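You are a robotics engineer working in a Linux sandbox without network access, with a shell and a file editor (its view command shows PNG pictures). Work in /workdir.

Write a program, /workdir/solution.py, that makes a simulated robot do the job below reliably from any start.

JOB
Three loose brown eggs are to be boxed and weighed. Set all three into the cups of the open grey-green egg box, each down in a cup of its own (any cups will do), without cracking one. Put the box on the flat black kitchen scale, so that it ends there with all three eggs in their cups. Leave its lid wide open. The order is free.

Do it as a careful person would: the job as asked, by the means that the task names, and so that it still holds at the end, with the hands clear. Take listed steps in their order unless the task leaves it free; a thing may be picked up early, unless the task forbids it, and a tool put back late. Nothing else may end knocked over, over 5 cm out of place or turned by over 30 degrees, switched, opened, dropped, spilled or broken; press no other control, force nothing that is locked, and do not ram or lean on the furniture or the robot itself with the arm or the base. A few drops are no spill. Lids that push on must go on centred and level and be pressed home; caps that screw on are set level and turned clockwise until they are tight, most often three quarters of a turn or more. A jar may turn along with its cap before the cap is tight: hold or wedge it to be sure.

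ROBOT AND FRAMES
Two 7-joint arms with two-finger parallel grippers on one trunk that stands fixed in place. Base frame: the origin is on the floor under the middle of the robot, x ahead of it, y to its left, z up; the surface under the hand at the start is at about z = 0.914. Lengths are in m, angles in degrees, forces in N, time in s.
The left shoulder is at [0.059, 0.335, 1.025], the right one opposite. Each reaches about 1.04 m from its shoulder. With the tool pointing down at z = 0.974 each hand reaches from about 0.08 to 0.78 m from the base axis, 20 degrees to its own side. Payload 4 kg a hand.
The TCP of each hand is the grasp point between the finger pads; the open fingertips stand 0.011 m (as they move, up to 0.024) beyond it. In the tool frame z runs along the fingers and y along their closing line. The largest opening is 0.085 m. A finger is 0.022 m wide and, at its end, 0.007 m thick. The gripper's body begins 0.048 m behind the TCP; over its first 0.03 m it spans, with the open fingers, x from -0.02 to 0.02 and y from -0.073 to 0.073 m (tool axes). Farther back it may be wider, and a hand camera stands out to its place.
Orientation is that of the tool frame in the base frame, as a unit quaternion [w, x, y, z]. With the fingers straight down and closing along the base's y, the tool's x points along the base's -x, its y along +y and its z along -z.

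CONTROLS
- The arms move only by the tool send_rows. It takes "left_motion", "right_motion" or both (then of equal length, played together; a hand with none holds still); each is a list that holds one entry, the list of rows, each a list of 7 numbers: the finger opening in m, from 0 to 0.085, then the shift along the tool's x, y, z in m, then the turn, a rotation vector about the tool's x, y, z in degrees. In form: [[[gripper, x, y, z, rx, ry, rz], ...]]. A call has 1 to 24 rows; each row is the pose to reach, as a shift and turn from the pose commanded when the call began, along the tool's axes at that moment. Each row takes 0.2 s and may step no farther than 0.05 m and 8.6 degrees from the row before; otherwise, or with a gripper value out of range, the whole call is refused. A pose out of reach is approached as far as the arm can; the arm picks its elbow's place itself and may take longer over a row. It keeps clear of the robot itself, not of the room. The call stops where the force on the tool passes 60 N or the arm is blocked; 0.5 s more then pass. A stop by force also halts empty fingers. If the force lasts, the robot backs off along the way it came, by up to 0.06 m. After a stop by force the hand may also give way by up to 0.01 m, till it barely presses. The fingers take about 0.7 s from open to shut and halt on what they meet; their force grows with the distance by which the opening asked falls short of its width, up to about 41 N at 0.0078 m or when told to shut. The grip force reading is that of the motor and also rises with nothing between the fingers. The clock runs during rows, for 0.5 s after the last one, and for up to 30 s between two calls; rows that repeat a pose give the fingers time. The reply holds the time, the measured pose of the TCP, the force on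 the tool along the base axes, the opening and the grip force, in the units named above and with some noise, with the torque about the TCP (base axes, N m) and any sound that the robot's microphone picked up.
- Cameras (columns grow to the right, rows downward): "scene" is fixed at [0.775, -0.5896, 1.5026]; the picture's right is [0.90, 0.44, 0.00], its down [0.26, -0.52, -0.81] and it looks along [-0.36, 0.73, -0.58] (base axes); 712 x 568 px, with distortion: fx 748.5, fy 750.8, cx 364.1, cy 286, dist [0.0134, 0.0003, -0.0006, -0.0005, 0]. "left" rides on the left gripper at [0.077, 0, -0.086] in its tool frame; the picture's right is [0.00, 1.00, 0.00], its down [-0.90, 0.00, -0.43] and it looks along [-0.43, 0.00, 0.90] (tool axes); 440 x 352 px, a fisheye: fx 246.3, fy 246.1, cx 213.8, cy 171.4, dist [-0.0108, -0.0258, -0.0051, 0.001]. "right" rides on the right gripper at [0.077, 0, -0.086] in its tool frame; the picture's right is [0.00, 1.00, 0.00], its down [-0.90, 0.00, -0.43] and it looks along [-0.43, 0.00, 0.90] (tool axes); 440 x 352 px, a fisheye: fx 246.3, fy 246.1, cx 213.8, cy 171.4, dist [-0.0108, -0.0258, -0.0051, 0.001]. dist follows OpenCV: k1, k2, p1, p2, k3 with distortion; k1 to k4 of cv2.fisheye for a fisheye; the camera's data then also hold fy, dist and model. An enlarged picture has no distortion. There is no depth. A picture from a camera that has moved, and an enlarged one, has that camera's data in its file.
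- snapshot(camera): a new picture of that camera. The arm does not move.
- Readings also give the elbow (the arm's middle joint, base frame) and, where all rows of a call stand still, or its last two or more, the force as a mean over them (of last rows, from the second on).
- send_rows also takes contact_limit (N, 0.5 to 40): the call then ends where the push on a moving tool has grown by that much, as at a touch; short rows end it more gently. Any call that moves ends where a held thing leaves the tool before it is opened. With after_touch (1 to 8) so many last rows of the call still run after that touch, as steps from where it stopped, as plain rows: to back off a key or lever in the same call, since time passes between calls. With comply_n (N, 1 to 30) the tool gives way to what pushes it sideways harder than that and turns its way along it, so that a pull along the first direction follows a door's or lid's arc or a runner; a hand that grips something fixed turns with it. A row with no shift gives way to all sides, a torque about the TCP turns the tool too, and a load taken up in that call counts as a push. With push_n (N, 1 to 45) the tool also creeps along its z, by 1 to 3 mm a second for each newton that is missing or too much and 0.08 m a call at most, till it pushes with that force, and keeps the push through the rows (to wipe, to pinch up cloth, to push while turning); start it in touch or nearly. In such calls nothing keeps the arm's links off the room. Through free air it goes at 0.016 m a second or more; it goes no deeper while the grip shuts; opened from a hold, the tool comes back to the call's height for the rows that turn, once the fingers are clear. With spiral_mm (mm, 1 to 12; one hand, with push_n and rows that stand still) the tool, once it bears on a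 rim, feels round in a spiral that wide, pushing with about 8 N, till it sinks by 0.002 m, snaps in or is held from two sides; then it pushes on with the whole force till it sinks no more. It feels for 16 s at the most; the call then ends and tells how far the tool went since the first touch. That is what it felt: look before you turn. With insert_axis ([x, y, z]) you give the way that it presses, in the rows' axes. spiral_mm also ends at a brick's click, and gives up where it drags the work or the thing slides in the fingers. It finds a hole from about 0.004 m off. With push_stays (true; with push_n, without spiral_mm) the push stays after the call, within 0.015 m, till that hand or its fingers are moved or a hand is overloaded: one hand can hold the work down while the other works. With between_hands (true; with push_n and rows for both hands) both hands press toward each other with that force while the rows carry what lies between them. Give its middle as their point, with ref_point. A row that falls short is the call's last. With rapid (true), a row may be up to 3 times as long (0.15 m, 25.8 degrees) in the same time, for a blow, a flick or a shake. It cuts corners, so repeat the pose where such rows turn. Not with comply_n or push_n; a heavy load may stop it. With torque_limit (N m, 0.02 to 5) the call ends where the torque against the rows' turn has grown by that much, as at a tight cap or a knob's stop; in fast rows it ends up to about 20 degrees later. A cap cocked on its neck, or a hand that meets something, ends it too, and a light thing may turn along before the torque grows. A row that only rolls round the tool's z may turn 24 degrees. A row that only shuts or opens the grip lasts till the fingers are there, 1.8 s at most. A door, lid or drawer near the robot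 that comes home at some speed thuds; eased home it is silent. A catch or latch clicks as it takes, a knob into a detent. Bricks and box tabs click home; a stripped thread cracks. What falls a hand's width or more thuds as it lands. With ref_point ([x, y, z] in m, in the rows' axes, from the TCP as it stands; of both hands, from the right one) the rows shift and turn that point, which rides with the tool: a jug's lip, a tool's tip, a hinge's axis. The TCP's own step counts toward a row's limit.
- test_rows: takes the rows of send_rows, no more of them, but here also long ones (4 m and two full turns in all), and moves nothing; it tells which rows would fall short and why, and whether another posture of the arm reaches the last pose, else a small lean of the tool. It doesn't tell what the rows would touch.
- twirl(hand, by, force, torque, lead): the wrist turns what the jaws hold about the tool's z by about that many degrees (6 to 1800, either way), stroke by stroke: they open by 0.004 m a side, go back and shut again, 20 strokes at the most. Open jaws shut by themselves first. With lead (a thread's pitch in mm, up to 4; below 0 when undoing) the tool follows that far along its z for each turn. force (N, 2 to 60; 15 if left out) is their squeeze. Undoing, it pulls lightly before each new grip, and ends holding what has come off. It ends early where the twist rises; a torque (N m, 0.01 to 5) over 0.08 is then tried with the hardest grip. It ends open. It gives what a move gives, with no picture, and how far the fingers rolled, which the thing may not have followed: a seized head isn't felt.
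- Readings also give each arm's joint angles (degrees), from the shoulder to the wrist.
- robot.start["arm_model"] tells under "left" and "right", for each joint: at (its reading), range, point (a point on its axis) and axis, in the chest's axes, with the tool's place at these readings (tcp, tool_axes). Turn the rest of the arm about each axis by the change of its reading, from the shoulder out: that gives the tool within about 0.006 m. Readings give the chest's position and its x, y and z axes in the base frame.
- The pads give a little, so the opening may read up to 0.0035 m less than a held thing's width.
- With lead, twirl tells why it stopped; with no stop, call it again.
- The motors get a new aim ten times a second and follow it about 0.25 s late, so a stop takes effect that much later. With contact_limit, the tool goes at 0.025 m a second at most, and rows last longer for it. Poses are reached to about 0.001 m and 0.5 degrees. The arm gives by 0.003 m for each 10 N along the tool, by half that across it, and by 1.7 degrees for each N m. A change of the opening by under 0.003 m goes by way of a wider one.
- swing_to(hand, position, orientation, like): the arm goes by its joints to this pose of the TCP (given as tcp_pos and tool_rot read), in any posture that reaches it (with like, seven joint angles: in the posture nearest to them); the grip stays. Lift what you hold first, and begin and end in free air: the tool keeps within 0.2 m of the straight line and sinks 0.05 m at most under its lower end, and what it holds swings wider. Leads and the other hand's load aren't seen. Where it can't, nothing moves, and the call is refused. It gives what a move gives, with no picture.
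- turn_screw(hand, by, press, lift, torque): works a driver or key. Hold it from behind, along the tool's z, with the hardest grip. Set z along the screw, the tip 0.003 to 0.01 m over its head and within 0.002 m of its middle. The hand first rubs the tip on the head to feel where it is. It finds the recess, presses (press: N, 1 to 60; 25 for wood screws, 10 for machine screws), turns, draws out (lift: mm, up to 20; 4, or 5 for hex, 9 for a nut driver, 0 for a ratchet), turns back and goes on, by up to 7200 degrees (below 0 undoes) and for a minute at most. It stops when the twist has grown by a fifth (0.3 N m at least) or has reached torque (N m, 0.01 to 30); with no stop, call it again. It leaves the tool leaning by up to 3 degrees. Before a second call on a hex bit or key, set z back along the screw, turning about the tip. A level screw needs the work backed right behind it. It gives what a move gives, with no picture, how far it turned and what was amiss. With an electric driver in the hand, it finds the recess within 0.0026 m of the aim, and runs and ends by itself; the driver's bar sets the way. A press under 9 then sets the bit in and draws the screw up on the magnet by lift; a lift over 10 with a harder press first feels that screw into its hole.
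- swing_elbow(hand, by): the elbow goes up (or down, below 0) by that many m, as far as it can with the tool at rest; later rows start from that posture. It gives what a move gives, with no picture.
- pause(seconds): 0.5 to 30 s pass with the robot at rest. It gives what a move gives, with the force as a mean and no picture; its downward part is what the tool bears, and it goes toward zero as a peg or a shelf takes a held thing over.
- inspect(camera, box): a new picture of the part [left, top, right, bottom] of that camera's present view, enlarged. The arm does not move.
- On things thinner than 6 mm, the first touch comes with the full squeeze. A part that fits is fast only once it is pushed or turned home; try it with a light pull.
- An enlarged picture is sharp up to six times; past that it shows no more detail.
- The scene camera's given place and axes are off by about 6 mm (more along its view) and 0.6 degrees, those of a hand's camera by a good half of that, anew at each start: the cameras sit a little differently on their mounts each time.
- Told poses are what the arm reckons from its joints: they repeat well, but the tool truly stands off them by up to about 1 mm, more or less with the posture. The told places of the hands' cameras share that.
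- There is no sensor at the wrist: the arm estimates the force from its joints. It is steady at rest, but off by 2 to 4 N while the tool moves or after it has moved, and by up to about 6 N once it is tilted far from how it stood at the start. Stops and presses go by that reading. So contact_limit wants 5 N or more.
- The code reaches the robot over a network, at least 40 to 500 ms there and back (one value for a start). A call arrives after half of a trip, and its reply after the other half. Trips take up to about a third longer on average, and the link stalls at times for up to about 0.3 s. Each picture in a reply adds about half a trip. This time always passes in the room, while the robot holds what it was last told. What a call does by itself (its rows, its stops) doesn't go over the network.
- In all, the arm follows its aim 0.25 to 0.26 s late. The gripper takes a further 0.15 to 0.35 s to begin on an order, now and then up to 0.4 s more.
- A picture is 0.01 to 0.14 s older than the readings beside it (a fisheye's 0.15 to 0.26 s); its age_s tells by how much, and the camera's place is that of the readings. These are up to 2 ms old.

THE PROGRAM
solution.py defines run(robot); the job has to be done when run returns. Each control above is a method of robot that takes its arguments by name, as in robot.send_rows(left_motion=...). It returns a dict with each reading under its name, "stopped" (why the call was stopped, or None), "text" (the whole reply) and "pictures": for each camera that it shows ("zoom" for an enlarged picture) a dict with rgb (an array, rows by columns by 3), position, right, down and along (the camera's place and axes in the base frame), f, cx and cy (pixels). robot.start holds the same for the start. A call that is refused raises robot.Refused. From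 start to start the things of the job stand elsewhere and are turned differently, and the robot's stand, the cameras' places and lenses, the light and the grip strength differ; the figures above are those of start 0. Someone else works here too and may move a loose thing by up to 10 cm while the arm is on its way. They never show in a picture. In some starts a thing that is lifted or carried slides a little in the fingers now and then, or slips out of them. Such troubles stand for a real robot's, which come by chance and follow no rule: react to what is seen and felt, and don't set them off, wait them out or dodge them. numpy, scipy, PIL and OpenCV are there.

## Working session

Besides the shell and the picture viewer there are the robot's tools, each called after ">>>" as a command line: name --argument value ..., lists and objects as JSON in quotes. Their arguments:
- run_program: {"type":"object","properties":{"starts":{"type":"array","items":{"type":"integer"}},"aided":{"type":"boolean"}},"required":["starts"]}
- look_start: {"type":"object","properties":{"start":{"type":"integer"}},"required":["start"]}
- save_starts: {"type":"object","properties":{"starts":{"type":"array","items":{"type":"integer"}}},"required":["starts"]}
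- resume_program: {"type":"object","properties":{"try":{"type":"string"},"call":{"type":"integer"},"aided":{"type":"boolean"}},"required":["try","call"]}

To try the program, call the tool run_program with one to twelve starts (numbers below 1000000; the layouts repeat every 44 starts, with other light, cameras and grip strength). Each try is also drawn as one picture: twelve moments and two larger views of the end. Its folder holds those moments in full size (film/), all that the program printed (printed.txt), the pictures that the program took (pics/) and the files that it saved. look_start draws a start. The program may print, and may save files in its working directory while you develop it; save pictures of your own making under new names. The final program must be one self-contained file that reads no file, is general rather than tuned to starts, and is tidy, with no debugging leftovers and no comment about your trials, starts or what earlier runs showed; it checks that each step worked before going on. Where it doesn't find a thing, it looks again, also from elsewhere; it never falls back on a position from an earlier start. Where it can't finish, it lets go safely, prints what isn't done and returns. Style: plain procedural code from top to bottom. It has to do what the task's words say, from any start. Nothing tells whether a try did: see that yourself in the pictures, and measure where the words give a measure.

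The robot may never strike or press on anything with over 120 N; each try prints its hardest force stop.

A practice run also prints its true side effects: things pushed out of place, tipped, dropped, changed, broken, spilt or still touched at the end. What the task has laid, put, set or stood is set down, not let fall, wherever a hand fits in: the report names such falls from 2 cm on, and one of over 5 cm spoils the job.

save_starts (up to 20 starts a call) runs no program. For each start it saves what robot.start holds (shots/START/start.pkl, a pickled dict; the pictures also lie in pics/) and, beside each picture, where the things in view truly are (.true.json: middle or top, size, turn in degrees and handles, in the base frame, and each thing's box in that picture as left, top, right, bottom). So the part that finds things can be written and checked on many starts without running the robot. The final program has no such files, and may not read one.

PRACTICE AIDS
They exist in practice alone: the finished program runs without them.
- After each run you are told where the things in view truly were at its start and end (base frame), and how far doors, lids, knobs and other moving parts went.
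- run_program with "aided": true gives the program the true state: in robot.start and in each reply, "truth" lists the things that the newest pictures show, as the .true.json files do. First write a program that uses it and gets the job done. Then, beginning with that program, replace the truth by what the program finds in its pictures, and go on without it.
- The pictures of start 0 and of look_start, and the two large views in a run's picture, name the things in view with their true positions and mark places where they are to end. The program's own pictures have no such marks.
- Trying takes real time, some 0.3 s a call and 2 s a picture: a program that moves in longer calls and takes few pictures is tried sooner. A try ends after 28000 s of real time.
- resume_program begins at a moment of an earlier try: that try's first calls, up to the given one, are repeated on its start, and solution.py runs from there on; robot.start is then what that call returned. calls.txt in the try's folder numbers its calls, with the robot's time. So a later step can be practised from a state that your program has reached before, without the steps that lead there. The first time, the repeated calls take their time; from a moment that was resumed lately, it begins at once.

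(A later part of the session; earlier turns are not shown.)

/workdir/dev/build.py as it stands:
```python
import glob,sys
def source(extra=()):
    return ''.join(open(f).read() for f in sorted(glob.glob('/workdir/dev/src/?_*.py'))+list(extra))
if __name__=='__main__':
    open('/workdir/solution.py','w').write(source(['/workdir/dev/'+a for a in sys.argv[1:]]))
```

>>> resume_program --try "019_start101" --call 82

```text
start 101: the program ran to its end; ended at 1124 s after 640 calls; force stops 0; side effects: eggs egg3 is still touched; picture: runs/056_start101/film.png
truly, at the start (base frame, m): egg middle [0.592, 0.104, 0.933], turned 149.0 degrees; egg box middle [0.595, -0.134, 0.943], turned 129.0 degrees; egg middle [0.388, -0.035, 0.941], turned 94.0 degrees; egg middle [0.365, -0.324, 0.933], turned 130.0 degrees; kitchen scale pan top [0.673, 0.23, 0.932], turned -90.0 degrees; egg box lid middle [0.507, -0.206, 0.935], turned to 150.0 degrees (shut 0.0, open 150.0); trivet middle [0.44, 0.62, 0.923], turned -90.0 degrees; tea towel middle [0.399, 0.31, 0.917], its own corners [[0.304, 0.172, 0.915], [0.31, 0.171, 0.917], [0.31, 0.181, 0.918], [0.307, 0.183, 0.919]], 26% lying open; skimmer middle [0.715, -0.385, 0.923], turned 1.0 degrees; oven glove middle [0.699, 0.471, 0.928], turned 5.0 degrees
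truly, at the end (base frame, m): egg middle [0.692, 0.281, 0.963], turned -106.0 degrees; egg box middle [0.673, 0.227, 0.949], turned -134.0 degrees; egg middle [0.388, -0.035, 0.941], turned 94.0 degrees; egg middle [0.362, -0.326, 0.933], turned 130.0 degrees; kitchen scale pan top [0.673, 0.23, 0.932], turned -90.0 degrees; skimmer middle [0.715, -0.385, 0.923], turned 1.0 degrees; raw chicken nugget middle [0.6, -0.57, 0.933], turned -89.0 degrees; raw chicken nugget middle [0.642, -0.536, 0.933], turned 94.0 degrees; raw chicken nugget middle [0.69, -0.536, 0.933], turned -87.0 degrees; dinner plate middle [0.665, -0.57, 0.926], turned -90.0 degrees; raw chicken nugget middle [0.642, -0.604, 0.933], turned -93.0 degrees; raw chicken nugget middle [0.691, -0.605, 0.932], turned 87.0 degrees; raw chicken nugget middle [0.733, -0.57, 0.934], turned 91.0 degrees; right cupboard door middle [0.322, -0.411, 0.513], turned to 0.0 degrees (shut 0.0, open 108.0)
truly, parts that move: egg box lid turns from 0 (shut) to 150 (open) degrees: 150 at the start, 150 to 150 on the way, 150 at the end; kitchen scale tare button slides from 0 (shut) to 2 (open) mm: -0 at the start, -0 to -0 on the way, -0 at the end; dial turns from 0 (shut) to 355 (open) degrees: 0 at the start, 0 to 0 on the way, 0 at the end; tomato ketchup bottle flip lid turns from 0 (shut) to 150 (open) degrees: -0 at the start, -0 to -0 on the way, -0 at the end; right cupboard door turns from 0 (shut) to 108 (open) degrees: 0 at the start, 0 to 0 on the way, 0 at the end
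42.1/15(4) 42.1/18(8) 42.1/18(4) 42.1/16(8) 42.1/16(4) 42.1/17(8) 42.1/17(4) 42.1/16(8) 42.1/16(4) 42.1/15(8) 42.1/16(4) 42.1/16(8) 42.1/16(4) 42.1/16(8) 42.1/16(4) 42.1/17(8) 42.1/17(4) 42.1/16(8) 42.1/16(4) 42.1/16(8) 42.1/16(4) 42.1/16(8) 42.1/16(4) 42.1/17(8) 42.1/16(4) 42.1/16(8) 42.1/16(4) 41.7/16(8) 42.1/16(4) 42.1/16(8) 42.1/17(4) 42.1/16(8) 42.1/17(4) 42.1/19(8) 42.1/17(4) 42.1/17(8) 42.1/16(4) 42.1/16(8) 42.1/16(4) 42.1/16(8) 42.1/15(4) 42.1/17(8) 42.1/17(4) 42.1/16(8) 42.1/16(4) 42.1/16(8) 42.1/16(4) 42.1/17(8) 42.1/16(4) 42.1/17(8) 42.1/16(4) 42.1/16(8) 42.1/17(4) 42.1/17(8) 42.1/16(4) 42.1/16(8) 42.1/16(4) 42.1/17(8) 42.1/16(4) 42.1/17(8) 42.1/16(4) 42.1/16(8) 42.1/18(4) 42.1/16(8) 42.1/16(4) 42.1/16(8) 42.1/16(4) 42.1/16(8) 42.1/16(4) 42.1/16(8) 42.1/16(4) 42.1/16(8) 42.1/16(4) 42.1/17(8) 42.1/17(4) 42.1/17(8) 42.1/16(4) 42.1/16(8) 42.1/16(4) 42.1/16(8)
```

```bash
cd /workdir/dev; python build.py; cp ../solution.py clean_057.py; python -m pyflakes ../solution.py 2>&1 | head; python -c "import ast;ast.parse(open('/workdir/solution.py').read())"; awk 'length>120' ../solution.py | wc -l; wc -l ../solution.py; grep -n "def grip_egg" -A14 ../solution.py; tail -3 ../solution.py
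```

```text
python3.13: No module named pyflakes
0
1501 ../solution.py
1236:def grip_egg(job, hand, width):
1237-    """Close in on the egg until the pads press lightly, far short of what cracks a shell.
1238-
1239-    The fingers stop short of the shell, then meet it in one step: to end only just on it can make the drive kick.
1240-    """
1241-    start, shy = job['gap'][hand], width + 0.001
1242-    for gap in [*np.linspace(start, shy, int((start - shy) / 0.0052) + 1)[1:], width - 0.0043, width - 0.0074]:
1243-        set_fingers(job, hand, gap)
1244-        if 1.2 < job['now'][hand + '_grasp_force'] <= 4.5:
1245-            set_fingers(job, hand, gap - 0.0031)
1246-        if job['now'][hand + '_grasp_force'] > 1.2:
1247-            return squeezing(job, hand)
1248-    return False
1249-
1250-
        print(f"Not done: {'; '.join(missing)}.")
    else:
        print('The box is on the scale with all three eggs in their cups.')
```

>>> run_program --starts '[124,125,126,127,128,129,130,131,132,133,134,135]'

```text
start 124: the program ran to its end; ended at 230 s after 131 calls; force stops 0; side effects: none; picture: runs/057_start124/film.png
truly, at the start (base frame, m): egg middle [0.581, 0.058, 0.933], turned -14.0 degrees; egg box middle [0.681, -0.178, 0.943], turned 28.0 degrees; egg middle [0.512, 0.013, 0.941], turned -86.0 degrees; egg middle [0.442, -0.283, 0.933], turned 138.0 degrees; kitchen scale pan top [0.773, 0.18, 0.932], turned -90.0 degrees; trivet middle [0.54, 0.57, 0.923], turned -90.0 degrees; tea towel middle [0.499, 0.26, 0.917], its own corners [[0.404, 0.122, 0.915], [0.41, 0.121, 0.917], [0.41, 0.131, 0.918], [0.407, 0.132, 0.919]], 26% lying open; egg box lid middle [0.628, -0.077, 0.935], turned to 150.0 degrees (shut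 0.0, open 150.0)
truly, at the end (base frame, m): egg middle [0.773, 0.125, 0.963], turned 0.0 degrees; egg box middle [0.768, 0.181, 0.949], turned -59.0 degrees; egg middle [0.721, 0.21, 0.963], turned -60.0 degrees; egg middle [0.764, 0.238, 0.963], turned -137.0 degrees; kitchen scale pan top [0.773, 0.18, 0.932], turned -90.0 degrees; tea towel middle [0.499, 0.26, 0.917], its own corners [[0.404, 0.122, 0.915], [0.41, 0.121, 0.917], [0.41, 0.131, 0.918], [0.407, 0.132, 0.919]], 26% lying open
truly, parts that move: egg box lid turns from 0 (shut) to 150 (open) degrees: 150 at the start, 150 to 150 on the way, 150 at the end; kitchen scale tare button slides from 0 (shut) to 2 (open) mm: -0 at the start, -0 to -0 on the way, -0 at the end; dial turns from 0 (shut) to 355 (open) degrees: 0 at the start, 0 to 0 on the way, 0 at the end; tomato ketchup bottle flip lid turns from 0 (shut) to 150 (open) degrees: -0 at the start, -0 to -0 on the way, -0 at the end
The box is on the scale with all three eggs in their cups.

start 125: the program ran to its end; ended at 220 s after 142 calls; force stops 0; side effects: none; picture: runs/057_start125/film.png
truly, at the start (base frame, m): egg middle [0.742, -0.013, 0.933], turned 83.0 degrees; egg box middle [0.534, 0.012, 0.943], turned 142.0 degrees; egg middle [0.321, -0.162, 0.941], turned -56.0 degrees; egg middle [0.66, -0.221, 0.933], turned -146.0 degrees; kitchen scale pan top [0.673, 0.23, 0.932], turned -90.0 degrees; egg box lid middle [0.465, -0.078, 0.935], turned to 150.0 degrees (shut 0.0, open 150.0); tea towel middle [0.399, 0.31, 0.917], its own corners [[0.304, 0.172, 0.915], [0.31, 0.171, 0.917], [0.31, 0.181, 0.918], [0.307, 0.182, 0.919]], 26% lying open; kitchen scale tare button middle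 [0.569, 0.175, 0.933], slid to -0.0 (shut 0.0, open 0.002); kitchen scale middle [0.655, 0.23, 0.923], turned -90.0 degrees; skimmer middle [0.715, -0.385, 0.923], turned 1.0 degrees
truly, at the end (base frame, m): egg middle [0.664, 0.287, 0.963], turned -107.0 degrees; egg box middle [0.676, 0.233, 0.949], turned -105.0 degrees; egg middle [0.688, 0.177, 0.963], turned -18.0 degrees; egg middle [0.637, 0.191, 0.963], turned -149.0 degrees; kitchen scale pan top [0.673, 0.23, 0.932], turned -90.0 degrees; kitchen scale tare button middle [0.569, 0.175, 0.933], slid to -0.0 (shut 0.0, open 0.002); tea towel middle [0.399, 0.31, 0.917], its own corners [[0.304, 0.172, 0.915], [0.31, 0.171, 0.917], [0.31, 0.181, 0.918], [0.307, 0.182, 0.919]], 26% lying open
truly, parts that move: egg box lid turns from 0 (shut) to 150 (open) degrees: 150 at the start, 150 to 150 on the way, 150 at the end; kitchen scale tare button slides from 0 (shut) to 2 (open) mm: -0 at the start, -0 to -0 on the way, -0 at the end; dial turns from 0 (shut) to 355 (open) degrees: 0 at the start, 0 to 0 on the way, 0 at the end; tomato ketchup bottle flip lid turns from 0 (shut) to 150 (open) degrees: -0 at the start, -0 to -0 on the way, -0 at the end
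The box is on the scale with all three eggs in their cups.

start 126: the program ran to its end; ended at 414 s after 261 calls; force stops 0; side effects: none; picture: runs/057_start126/film.png
truly, at the start (base frame, m): egg middle [0.478, -0.067, 0.933], turned 148.0 degrees; egg box middle [0.661, -0.09, 0.943], turned -110.0 degrees; egg middle [0.375, -0.148, 0.941], turned -95.0 degrees; egg middle [0.604, -0.3, 0.933], turned 164.0 degrees; kitchen scale pan top [0.723, 0.23, 0.932], turned -90.0 degrees; tea towel middle [0.449, 0.31, 0.917], its own corners [[0.354, 0.172, 0.915], [0.36, 0.171, 0.917], [0.36, 0.181, 0.918], [0.357, 0.183, 0.919]], 26% lying open; kitchen scale tare button middle [0.619, 0.175, 0.933], slid to -0.0 (shut 0.0, open 0.002); kitchen scale middle [0.705, 0.23, 0.923], turned -90.0 degrees
truly, at the end (base frame, m): egg middle [0.703, 0.281, 0.963], turned -107.0 degrees; egg box middle [0.728, 0.232, 0.949], turned -89.0 degrees; egg middle [0.705, 0.18, 0.962], turned -90.0 degrees; egg middle [0.754, 0.284, 0.963], turned 176.0 degrees; kitchen scale pan top [0.723, 0.23, 0.932], turned -90.0 degrees; tea towel middle [0.449, 0.31, 0.917], its own corners [[0.354, 0.172, 0.915], [0.36, 0.171, 0.917], [0.36, 0.181, 0.918], [0.357, 0.183, 0.919]], 26% lying open; kitchen scale tare button middle [0.619, 0.175, 0.933], slid to -0.0 (shut 0.0, open 0.002)
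truly, parts that move: kitchen scale tare button slides from 0 (shut) to 2 (open) mm: -0 at the start, -0 to -0 on the way, -0 at the end; egg box lid turns from 0 (shut) to 150 (open) degrees: 150 at the start, 150 to 150 on the way, 150 at the end; tomato ketchup bottle flip lid turns from 0 (shut) to 150 (open) degrees: -0 at the start, -0 to -0 on the way, -0 at the end; dial turns from 0 (shut) to 355 (open) degrees: 0 at the start, 0 to 0 on the way, 0 at the end
The box is on the scale with all three eggs in their cups.

start 127: the program ran to its end; ended at 228 s after 132 calls; force stops 0; side effects: none; picture: runs/057_start127/film.png
truly, at the start (base frame, m): egg middle [0.644, -0.021, 0.933], turned -13.0 degrees; egg box middle [0.447, 0.004, 0.943], turned -90.0 degrees; egg middle [0.361, -0.184, 0.941], turned -44.0 degrees; egg middle [0.457, -0.306, 0.933], turned 143.0 degrees; kitchen scale pan top [0.723, 0.23, 0.932], turned -90.0 degrees; tea towel middle [0.449, 0.31, 0.917], its own corners [[0.354, 0.172, 0.915], [0.36, 0.171, 0.917], [0.36, 0.181, 0.918], [0.357, 0.183, 0.919]], 26% lying open; kitchen scale tare button middle [0.619, 0.175, 0.933], slid to -0.0 (shut 0.0, open 0.002); egg box lid middle [0.561, 0.004, 0.935], turned to 150.0 degrees (shut 0.0, open 150.0); kitchen scale middle [0.705, 0.23, 0.923], turned -90.0 degrees; skimmer middle [0.765, -0.385, 0.923], turned 1.0 degrees
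truly, at the end (base frame, m): egg middle [0.724, 0.175, 0.963], turned 25.0 degrees; egg box middle [0.721, 0.23, 0.949], turned -60.0 degrees; egg middle [0.675, 0.261, 0.963], turned -39.0 degrees; egg middle [0.717, 0.287, 0.962], turned -130.0 degrees; kitchen scale pan top [0.723, 0.23, 0.932], turned -90.0 degrees; tea towel middle [0.449, 0.31, 0.917], its own corners [[0.354, 0.172, 0.915], [0.36, 0.171, 0.917], [0.36, 0.181, 0.918], [0.357, 0.183, 0.919]], 26% lying open; kitchen scale tare button middle [0.619, 0.175, 0.933], slid to -0.0 (shut 0.0, open 0.002)
truly, parts that move: kitchen scale tare button slides from 0 (shut) to 2 (open) mm: -0 at the start, -0 to -0 on the way, -0 at the end; egg box lid turns from 0 (shut) to 150 (open) degrees: 150 at the start, 150 to 150 on the way, 150 at the end; tomato ketchup bottle flip lid turns from 0 (shut) to 150 (open) degrees: -0 at the start, -0 to -0 on the way, -0 at the end; dial turns from 0 (shut) to 355 (open) degrees: 0 at the start, 0 to 0 on the way, 0 at the end
The box is on the scale with all three eggs in their cups.

start 128: the program ran to its end; ended at 345 s after 205 calls; force stops 0; side effects: none; picture: runs/057_start128/film.png
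truly, at the start (base frame, m): egg middle [0.657, 0.125, 0.933], turned -115.0 degrees; egg box middle [0.793, -0.148, 0.943], turned -57.0 degrees; egg middle [0.531, -0.158, 0.941], turned -103.0 degrees; egg middle [0.48, -0.401, 0.933], turned 90.0 degrees; kitchen scale pan top [0.773, 0.23, 0.932], turned -90.0 degrees; trivet middle [0.54, 0.62, 0.923], turned -90.0 degrees; tea towel middle [0.499, 0.31, 0.917], its own corners [[0.404, 0.172, 0.915], [0.41, 0.171, 0.917], [0.41, 0.181, 0.918], [0.407, 0.183, 0.919]], 26% lying open
truly, at the end (base frame, m): egg middle [0.717, 0.201, 0.962], turned -57.0 degrees; egg box middle [0.765, 0.232, 0.949], turned -121.0 degrees; egg middle [0.768, 0.288, 0.963], turned -80.0 degrees; egg middle [0.761, 0.177, 0.963], turned 113.0 degrees; kitchen scale pan top [0.773, 0.23, 0.932], turned -90.0 degrees; tea towel middle [0.499, 0.31, 0.917], its own corners [[0.404, 0.172, 0.915], [0.41, 0.171, 0.917], [0.41, 0.181, 0.918], [0.407, 0.183, 0.919]], 26% lying open
truly, parts that move: kitchen scale tare button slides from 0 (shut) to 2 (open) mm: -0 at the start, -0 to -0 on the way, -0 at the end; egg box lid turns from 0 (shut) to 150 (open) degrees: 150 at the start, 150 to 150 on the way, 150 at the end; dial turns from 0 (shut) to 355 (open) degrees: 0 at the start, 0 to 0 on the way, 0 at the end; tomato ketchup bottle flip lid turns from 0 (shut) to 150 (open) degrees: -0 at the start, -0 to -0 on the way, -0 at the end
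The box is on the scale with all three eggs in their cups.

start 129: the program ran to its end; ended at 329 s after 170 calls; force stops 0; side effects: none; picture: runs/057_start129/film.png
truly, at the start (base frame, m): egg middle [0.765, 0.166, 0.933], turned 129.0 degrees; egg box middle [0.787, -0.125, 0.943], turned -165.0 degrees; egg middle [0.64, 0.131, 0.941], turned -90.0 degrees; egg middle [0.359, -0.337, 0.933], turned -180.0 degrees; kitchen scale pan top [0.723, 0.28, 0.932], turned -90.0 degrees; trivet middle [0.49, 0.67, 0.923], turned -90.0 degrees; tea towel middle [0.449, 0.36, 0.917], its own corners [[0.354, 0.222, 0.915], [0.36, 0.221, 0.917], [0.36, 0.231, 0.918], [0.357, 0.232, 0.919]], 26% lying open
truly, at the end (base frame, m): egg middle [0.684, 0.321, 0.963], turned -93.0 degrees; egg box middle [0.721, 0.279, 0.949], turned -75.0 degrees; egg middle [0.732, 0.333, 0.963], turned -38.0 degrees; egg middle [0.708, 0.224, 0.963], turned -165.0 degrees; kitchen scale pan top [0.723, 0.28, 0.932], turned -90.0 degrees
truly, parts that move: kitchen scale tare button slides from 0 (shut) to 2 (open) mm: -0 at the start, -0 to -0 on the way, -0 at the end; egg box lid turns from 0 (shut) to 150 (open) degrees: 150 at the start, 150 to 150 on the way, 150 at the end; dial turns from 0 (shut) to 355 (open) degrees: 0 at the start, 0 to 0 on the way, 0 at the end; tomato ketchup bottle flip lid turns from 0 (shut) to 150 (open) degrees: -0 at the start, -0 to -0 on the way, -0 at the end
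The box is on the scale with all three eggs in their cups.

start 130: the program ran to its end; ended at 297 s after 180 calls; force stops 0; side effects: none; picture: runs/057_start130/film.png
truly, at the start (base frame, m): egg middle [0.621, 0.085, 0.933], turned -178.0 degrees; egg box middle [0.629, -0.071, 0.943], turned -172.0 degrees; egg middle [0.368, -0.043, 0.941], turned 14.0 degrees; egg middle [0.439, -0.369, 0.933], turned -32.0 degrees; kitchen scale pan top [0.673, 0.23, 0.932], turned -90.0 degrees; kitchen scale tare button middle [0.569, 0.175, 0.933], slid to -0.0 (shut 0.0, open 0.002); tea towel middle [0.399, 0.31, 0.917], its own corners [[0.304, 0.172, 0.915], [0.31, 0.171, 0.917], [0.31, 0.181, 0.918], [0.307, 0.182, 0.919]], 26% lying open; kitchen scale middle [0.655, 0.23, 0.923], turned -90.0 degrees; egg box lid middle [0.646, -0.184, 0.935], turned to 150.0 degrees (shut 0.0, open 150.0)
truly, at the end (base frame, m): egg middle [0.662, 0.281, 0.962], turned -146.0 degrees; egg box middle [0.675, 0.226, 0.949], turned -105.0 degrees; egg middle [0.639, 0.184, 0.963], turned 1.0 degrees; egg middle [0.713, 0.269, 0.963], turned 163.0 degrees; kitchen scale pan top [0.673, 0.23, 0.932], turned -90.0 degrees; kitchen scale tare button middle [0.569, 0.175, 0.933], slid to -0.0 (shut 0.0, open 0.002); tea towel middle [0.399, 0.31, 0.917], its own corners [[0.304, 0.172, 0.915], [0.31, 0.171, 0.917], [0.31, 0.181, 0.918], [0.307, 0.182, 0.919]], 26% lying open
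truly, parts that move: kitchen scale tare button slides from 0 (shut) to 2 (open) mm: -0 at the start, -0 to -0 on the way, -0 at the end; egg box lid turns from 0 (shut) to 150 (open) degrees: 150 at the start, 150 to 150 on the way, 150 at the end; dial turns from 0 (shut) to 355 (open) degrees: 0 at the start, 0 to 0 on the way, 0 at the end; tomato ketchup bottle flip lid turns from 0 (shut) to 150 (open) degrees: -0 at the start, -0 to -0 on the way, -0 at the end
The box is on the scale with all three eggs in their cups.

start 131: the program ran to its end; ended at 285 s after 164 calls; force stops 0; side effects: none; picture: runs/057_start131/film.png
truly, at the start (base frame, m): egg middle [0.351, 0.024, 0.933], turned -16.0 degrees; egg box middle [0.582, -0.019, 0.943], turned 66.0 degrees; egg middle [0.547, 0.156, 0.941], turned -29.0 degrees; egg middle [0.445, -0.278, 0.933], turned -24.0 degrees; kitchen scale pan top [0.723, 0.28, 0.932], turned -90.0 degrees; tea towel middle [0.449, 0.36, 0.917], its own corners [[0.354, 0.222, 0.915], [0.36, 0.221, 0.917], [0.36, 0.231, 0.918], [0.357, 0.233, 0.919]], 26% lying open; egg box lid middle [0.478, 0.026, 0.935], turned to 150.0 degrees (shut 0.0, open 150.0); kitchen scale tare button middle [0.619, 0.225, 0.933], slid to -0.0 (shut 0.0, open 0.002); kitchen scale middle [0.705, 0.28, 0.923], turned -90.0 degrees; skimmer middle [0.765, -0.335, 0.923], turned 1.0 degrees
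truly, at the end (base frame, m): egg middle [0.669, 0.25, 0.963], turned 5.0 degrees; egg box middle [0.716, 0.281, 0.949], turned -120.0 degrees; egg middle [0.72, 0.337, 0.963], turned -44.0 degrees; egg middle [0.713, 0.226, 0.963], turned 105.0 degrees; kitchen scale pan top [0.723, 0.28, 0.932], turned -90.0 degrees
truly, parts that move: egg box lid turns from 0 (shut) to 150 (open) degrees: 150 at the start, 150 to 150 on the way, 150 at the end; kitchen scale tare button slides from 0 (shut) to 2 (open) mm: -0 at the start, -0 to -0 on the way, -0 at the end
The box is on the scale with all three eggs in their cups.

start 132: the program ran to its end; ended at 214 s after 135 calls; force stops 0; side effects: none; picture: runs/057_start132/film.png
truly, at the start (base frame, m): egg middle [0.518, -0.094, 0.934], turned 111.0 degrees; egg box middle [0.696, -0.039, 0.943], turned 74.0 degrees; egg middle [0.534, 0.113, 0.933], turned 66.0 degrees; egg middle [0.386, -0.197, 0.933], turned -9.0 degrees; kitchen scale pan top [0.673, 0.23, 0.932], turned -90.0 degrees; kitchen scale tare button middle [0.569, 0.175, 0.933], slid to -0.0 (shut 0.0, open 0.002); tea towel middle [0.399, 0.31, 0.917], its own corners [[0.304, 0.172, 0.915], [0.31, 0.171, 0.917], [0.31, 0.181, 0.918], [0.307, 0.182, 0.919]], 26% lying open; egg box lid middle [0.587, -0.007, 0.935], turned to 150.0 degrees (shut 0.0, open 150.0); kitchen scale middle [0.655, 0.23, 0.923], turned -90.0 degrees
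truly, at the end (base frame, m): egg middle [0.661, 0.285, 0.962], turned -146.0 degrees; egg box middle [0.671, 0.229, 0.949], turned -105.0 degrees; egg middle [0.634, 0.188, 0.962], turned 131.0 degrees; egg middle [0.709, 0.272, 0.962], turned 123.0 degrees; kitchen scale pan top [0.673, 0.23, 0.932], turned -90.0 degrees; kitchen scale tare button middle [0.569, 0.175, 0.933], slid to -0.0 (shut 0.0, open 0.002); tea towel middle [0.399, 0.31, 0.917], its own corners [[0.304, 0.172, 0.915], [0.31, 0.171, 0.917], [0.31, 0.181, 0.918], [0.307, 0.182, 0.919]], 26% lying open
truly, parts that move: kitchen scale tare button slides from 0 (shut) to 2 (open) mm: -0 at the start, -0 to -0 on the way, -0 at the end; egg box lid turns from 0 (shut) to 150 (open) degrees: 150 at the start, 150 to 150 on the way, 150 at the end; tomato ketchup bottle flip lid turns from 0 (shut) to 150 (open) degrees: -0 at the start, -0 to -0 on the way, -0 at the end; dial turns from 0 (shut) to 355 (open) degrees: 0 at the start, 0 to 0 on the way, 0 at the end
The box is on the scale with all three eggs in their cups.

start 133: the program ran to its end; ended at 220 s after 132 calls; force stops 0; side effects: none; picture: runs/057_start133/film.png
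truly, at the start (base frame, m): egg middle [0.365, 0.102, 0.933], turned -96.0 degrees; egg box middle [0.376, -0.248, 0.943], turned 121.0 degrees; egg middle [0.537, -0.16, 0.941], turned 122.0 degrees; egg middle [0.593, -0.344, 0.933], turned -157.0 degrees; kitchen scale pan top [0.673, 0.18, 0.932], turned -90.0 degrees; kitchen scale tare button middle [0.569, 0.125, 0.933], slid to -0.0 (shut 0.0, open 0.002); egg box lid middle [0.278, -0.307, 0.935], turned to 150.0 degrees (shut 0.0, open 150.0); kitchen scale middle [0.655, 0.18, 0.923], turned -90.0 degrees; tea towel middle [0.399, 0.26, 0.917], its own corners [[0.304, 0.122, 0.915], [0.31, 0.121, 0.917], [0.31, 0.131, 0.918], [0.307, 0.133, 0.919]], 26% lying open; raw chicken nugget middle [0.6, -0.62, 0.933], turned -89.0 degrees; raw chicken nugget middle [0.642, -0.586, 0.933], turned 94.0 degrees; skimmer middle [0.715, -0.435, 0.923], turned 1.0 degrees; raw chicken nugget middle [0.69, -0.586, 0.933], turned -87.0 degrees; dinner plate middle [0.665, -0.62, 0.926], turned -90.0 degrees; raw chicken nugget middle [0.642, -0.654, 0.933], turned -93.0 degrees; raw chicken nugget middle [0.691, -0.655, 0.932], turned 87.0 degrees
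truly, at the end (base frame, m): egg middle [0.623, 0.148, 0.963], turned -47.0 degrees; egg box middle [0.67, 0.179, 0.949], turned -120.0 degrees; egg middle [0.666, 0.123, 0.963], turned 132.0 degrees; egg middle [0.674, 0.237, 0.963], turned -136.0 degrees; kitchen scale pan top [0.673, 0.18, 0.932], turned -90.0 degrees; tea towel middle [0.399, 0.26, 0.917], its own corners [[0.304, 0.122, 0.915], [0.31, 0.121, 0.917], [0.31, 0.131, 0.918], [0.307, 0.133, 0.919]], 26% lying open; kitchen scale tare button middle [0.569, 0.125, 0.933], slid to -0.0 (shut 0.0, open 0.002)
truly, parts that move: kitchen scale tare button slides from 0 (shut) to 2 (open) mm: -0 at the start, -0 to -0 on the way, -0 at the end; egg box lid turns from 0 (shut) to 150 (open) degrees: 150 at the start, 150 to 150 on the way, 150 at the end; dial turns from 0 (shut) to 355 (open) degrees: 0 at the start, 0 to 0 on the way, 0 at the end
The box is on the scale with all three eggs in their cups.

start 134: the program ran to its end; ended at 270 s after 168 calls; force stops 0; side effects: none; picture: runs/057_start134/film.png
truly, at the start (base frame, m): egg middle [0.766, -0.08, 0.933], turned 106.0 degrees; egg box middle [0.541, -0.067, 0.943], turned 12.0 degrees; egg middle [0.438, -0.187, 0.941], turned 175.0 degrees; egg middle [0.691, -0.252, 0.933], turned -10.0 degrees; kitchen scale pan top [0.723, 0.18, 0.932], turned -90.0 degrees; egg box lid middle [0.517, 0.044, 0.935], turned to 150.0 degrees (shut 0.0, open 150.0); tea towel middle [0.449, 0.26, 0.917], its own corners [[0.354, 0.122, 0.915], [0.36, 0.121, 0.917], [0.36, 0.131, 0.918], [0.357, 0.132, 0.919]], 26% lying open; kitchen scale tare button middle [0.619, 0.125, 0.933], slid to -0.0 (shut 0.0,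 open 0.002); kitchen scale middle [0.705, 0.18, 0.923], turned -90.0 degrees
truly, at the end (base frame, m): egg middle [0.743, 0.24, 0.963], turned -109.0 degrees; egg box middle [0.725, 0.186, 0.949], turned -136.0 degrees; egg middle [0.671, 0.168, 0.963], turned -152.0 degrees; egg middle [0.707, 0.134, 0.963], turned 88.0 degrees; kitchen scale pan top [0.723, 0.18, 0.932], turned -90.0 degrees; tea towel middle [0.449, 0.26, 0.917], its own corners [[0.354, 0.122, 0.915], [0.36, 0.121, 0.917], [0.36, 0.131, 0.918], [0.357, 0.132, 0.919]], 26% lying open; kitchen scale tare button middle [0.619, 0.125, 0.933], slid to -0.0 (shut 0.0, open 0.002)
truly, parts that move: egg box lid turns from 0 (shut) to 150 (open) degrees: 150 at the start, 150 to 150 on the way, 150 at the end; kitchen scale tare button slides from 0 (shut) to 2 (open) mm: -0 at the start, -0 to -0 on the way, -0 at the end; tomato ketchup bottle flip lid turns from 0 (shut) to 150 (open) degrees: -0 at the start, -0 to -0 on the way, -0 at the end; dial turns from 0 (shut) to 355 (open) degrees: 0 at the start, 0 to 0 on the way, 0 at the end
The box is on the scale with all three eggs in their cups.

start 135: the program ran to its end; ended at 318 s after 195 calls; force stops 0; side effects: none; picture: runs/057_start135/film.png
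truly, at the start (base frame, m): egg middle [0.751, 0.122, 0.933], turned 151.0 degrees; egg box middle [0.498, -0.124, 0.943], turned -6.0 degrees; egg middle [0.342, -0.002, 0.941], turned -176.0 degrees; egg middle [0.492, -0.409, 0.933], turned 137.0 degrees; kitchen scale pan top [0.723, 0.23, 0.932], turned -90.0 degrees; trivet middle [0.49, 0.62, 0.923], turned -90.0 degrees; egg box lid middle [0.509, -0.011, 0.935], turned to 150.0 degrees (shut 0.0, open 150.0); tea towel middle [0.449, 0.31, 0.917], its own corners [[0.354, 0.172, 0.915], [0.36, 0.171, 0.917], [0.36, 0.181, 0.918], [0.357, 0.183, 0.919]], 26% lying open; skimmer middle [0.765, -0.385, 0.923], turned 1.0 degrees
truly, at the end (base frame, m): egg middle [0.717, 0.17, 0.963], turned 18.0 degrees; egg box middle [0.712, 0.227, 0.949], turned -59.0 degrees; egg middle [0.663, 0.257, 0.963], turned -72.0 degrees; egg middle [0.706, 0.283, 0.963], turned -164.0 degrees; kitchen scale pan top [0.723, 0.23, 0.932], turned -90.0 degrees; tea towel middle [0.449, 0.31, 0.917], its own corners [[0.354, 0.172, 0.915], [0.36, 0.171, 0.917], [0.36, 0.181, 0.918], [0.357, 0.183, 0.919]], 26% lying open; kitchen scale tare button middle [0.619, 0.175, 0.933], slid to -0.0 (shut 0.0, open 0.002)
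truly, parts that move: egg box lid turns from 0 (shut) to 150 (open) degrees: 150 at the start, 150 to 150 on the way, 150 at the end; kitchen scale tare button slides from 0 (shut) to 2 (open) mm: -0 at the start, -0 to -0 on the way, -0 at the end; left cupboard door turns from 0 (shut) to 108 (open) degrees: 0 at the start, 0 to 0 on the way, 0 at the end
The box is on the scale with all three eggs in their cups.
```

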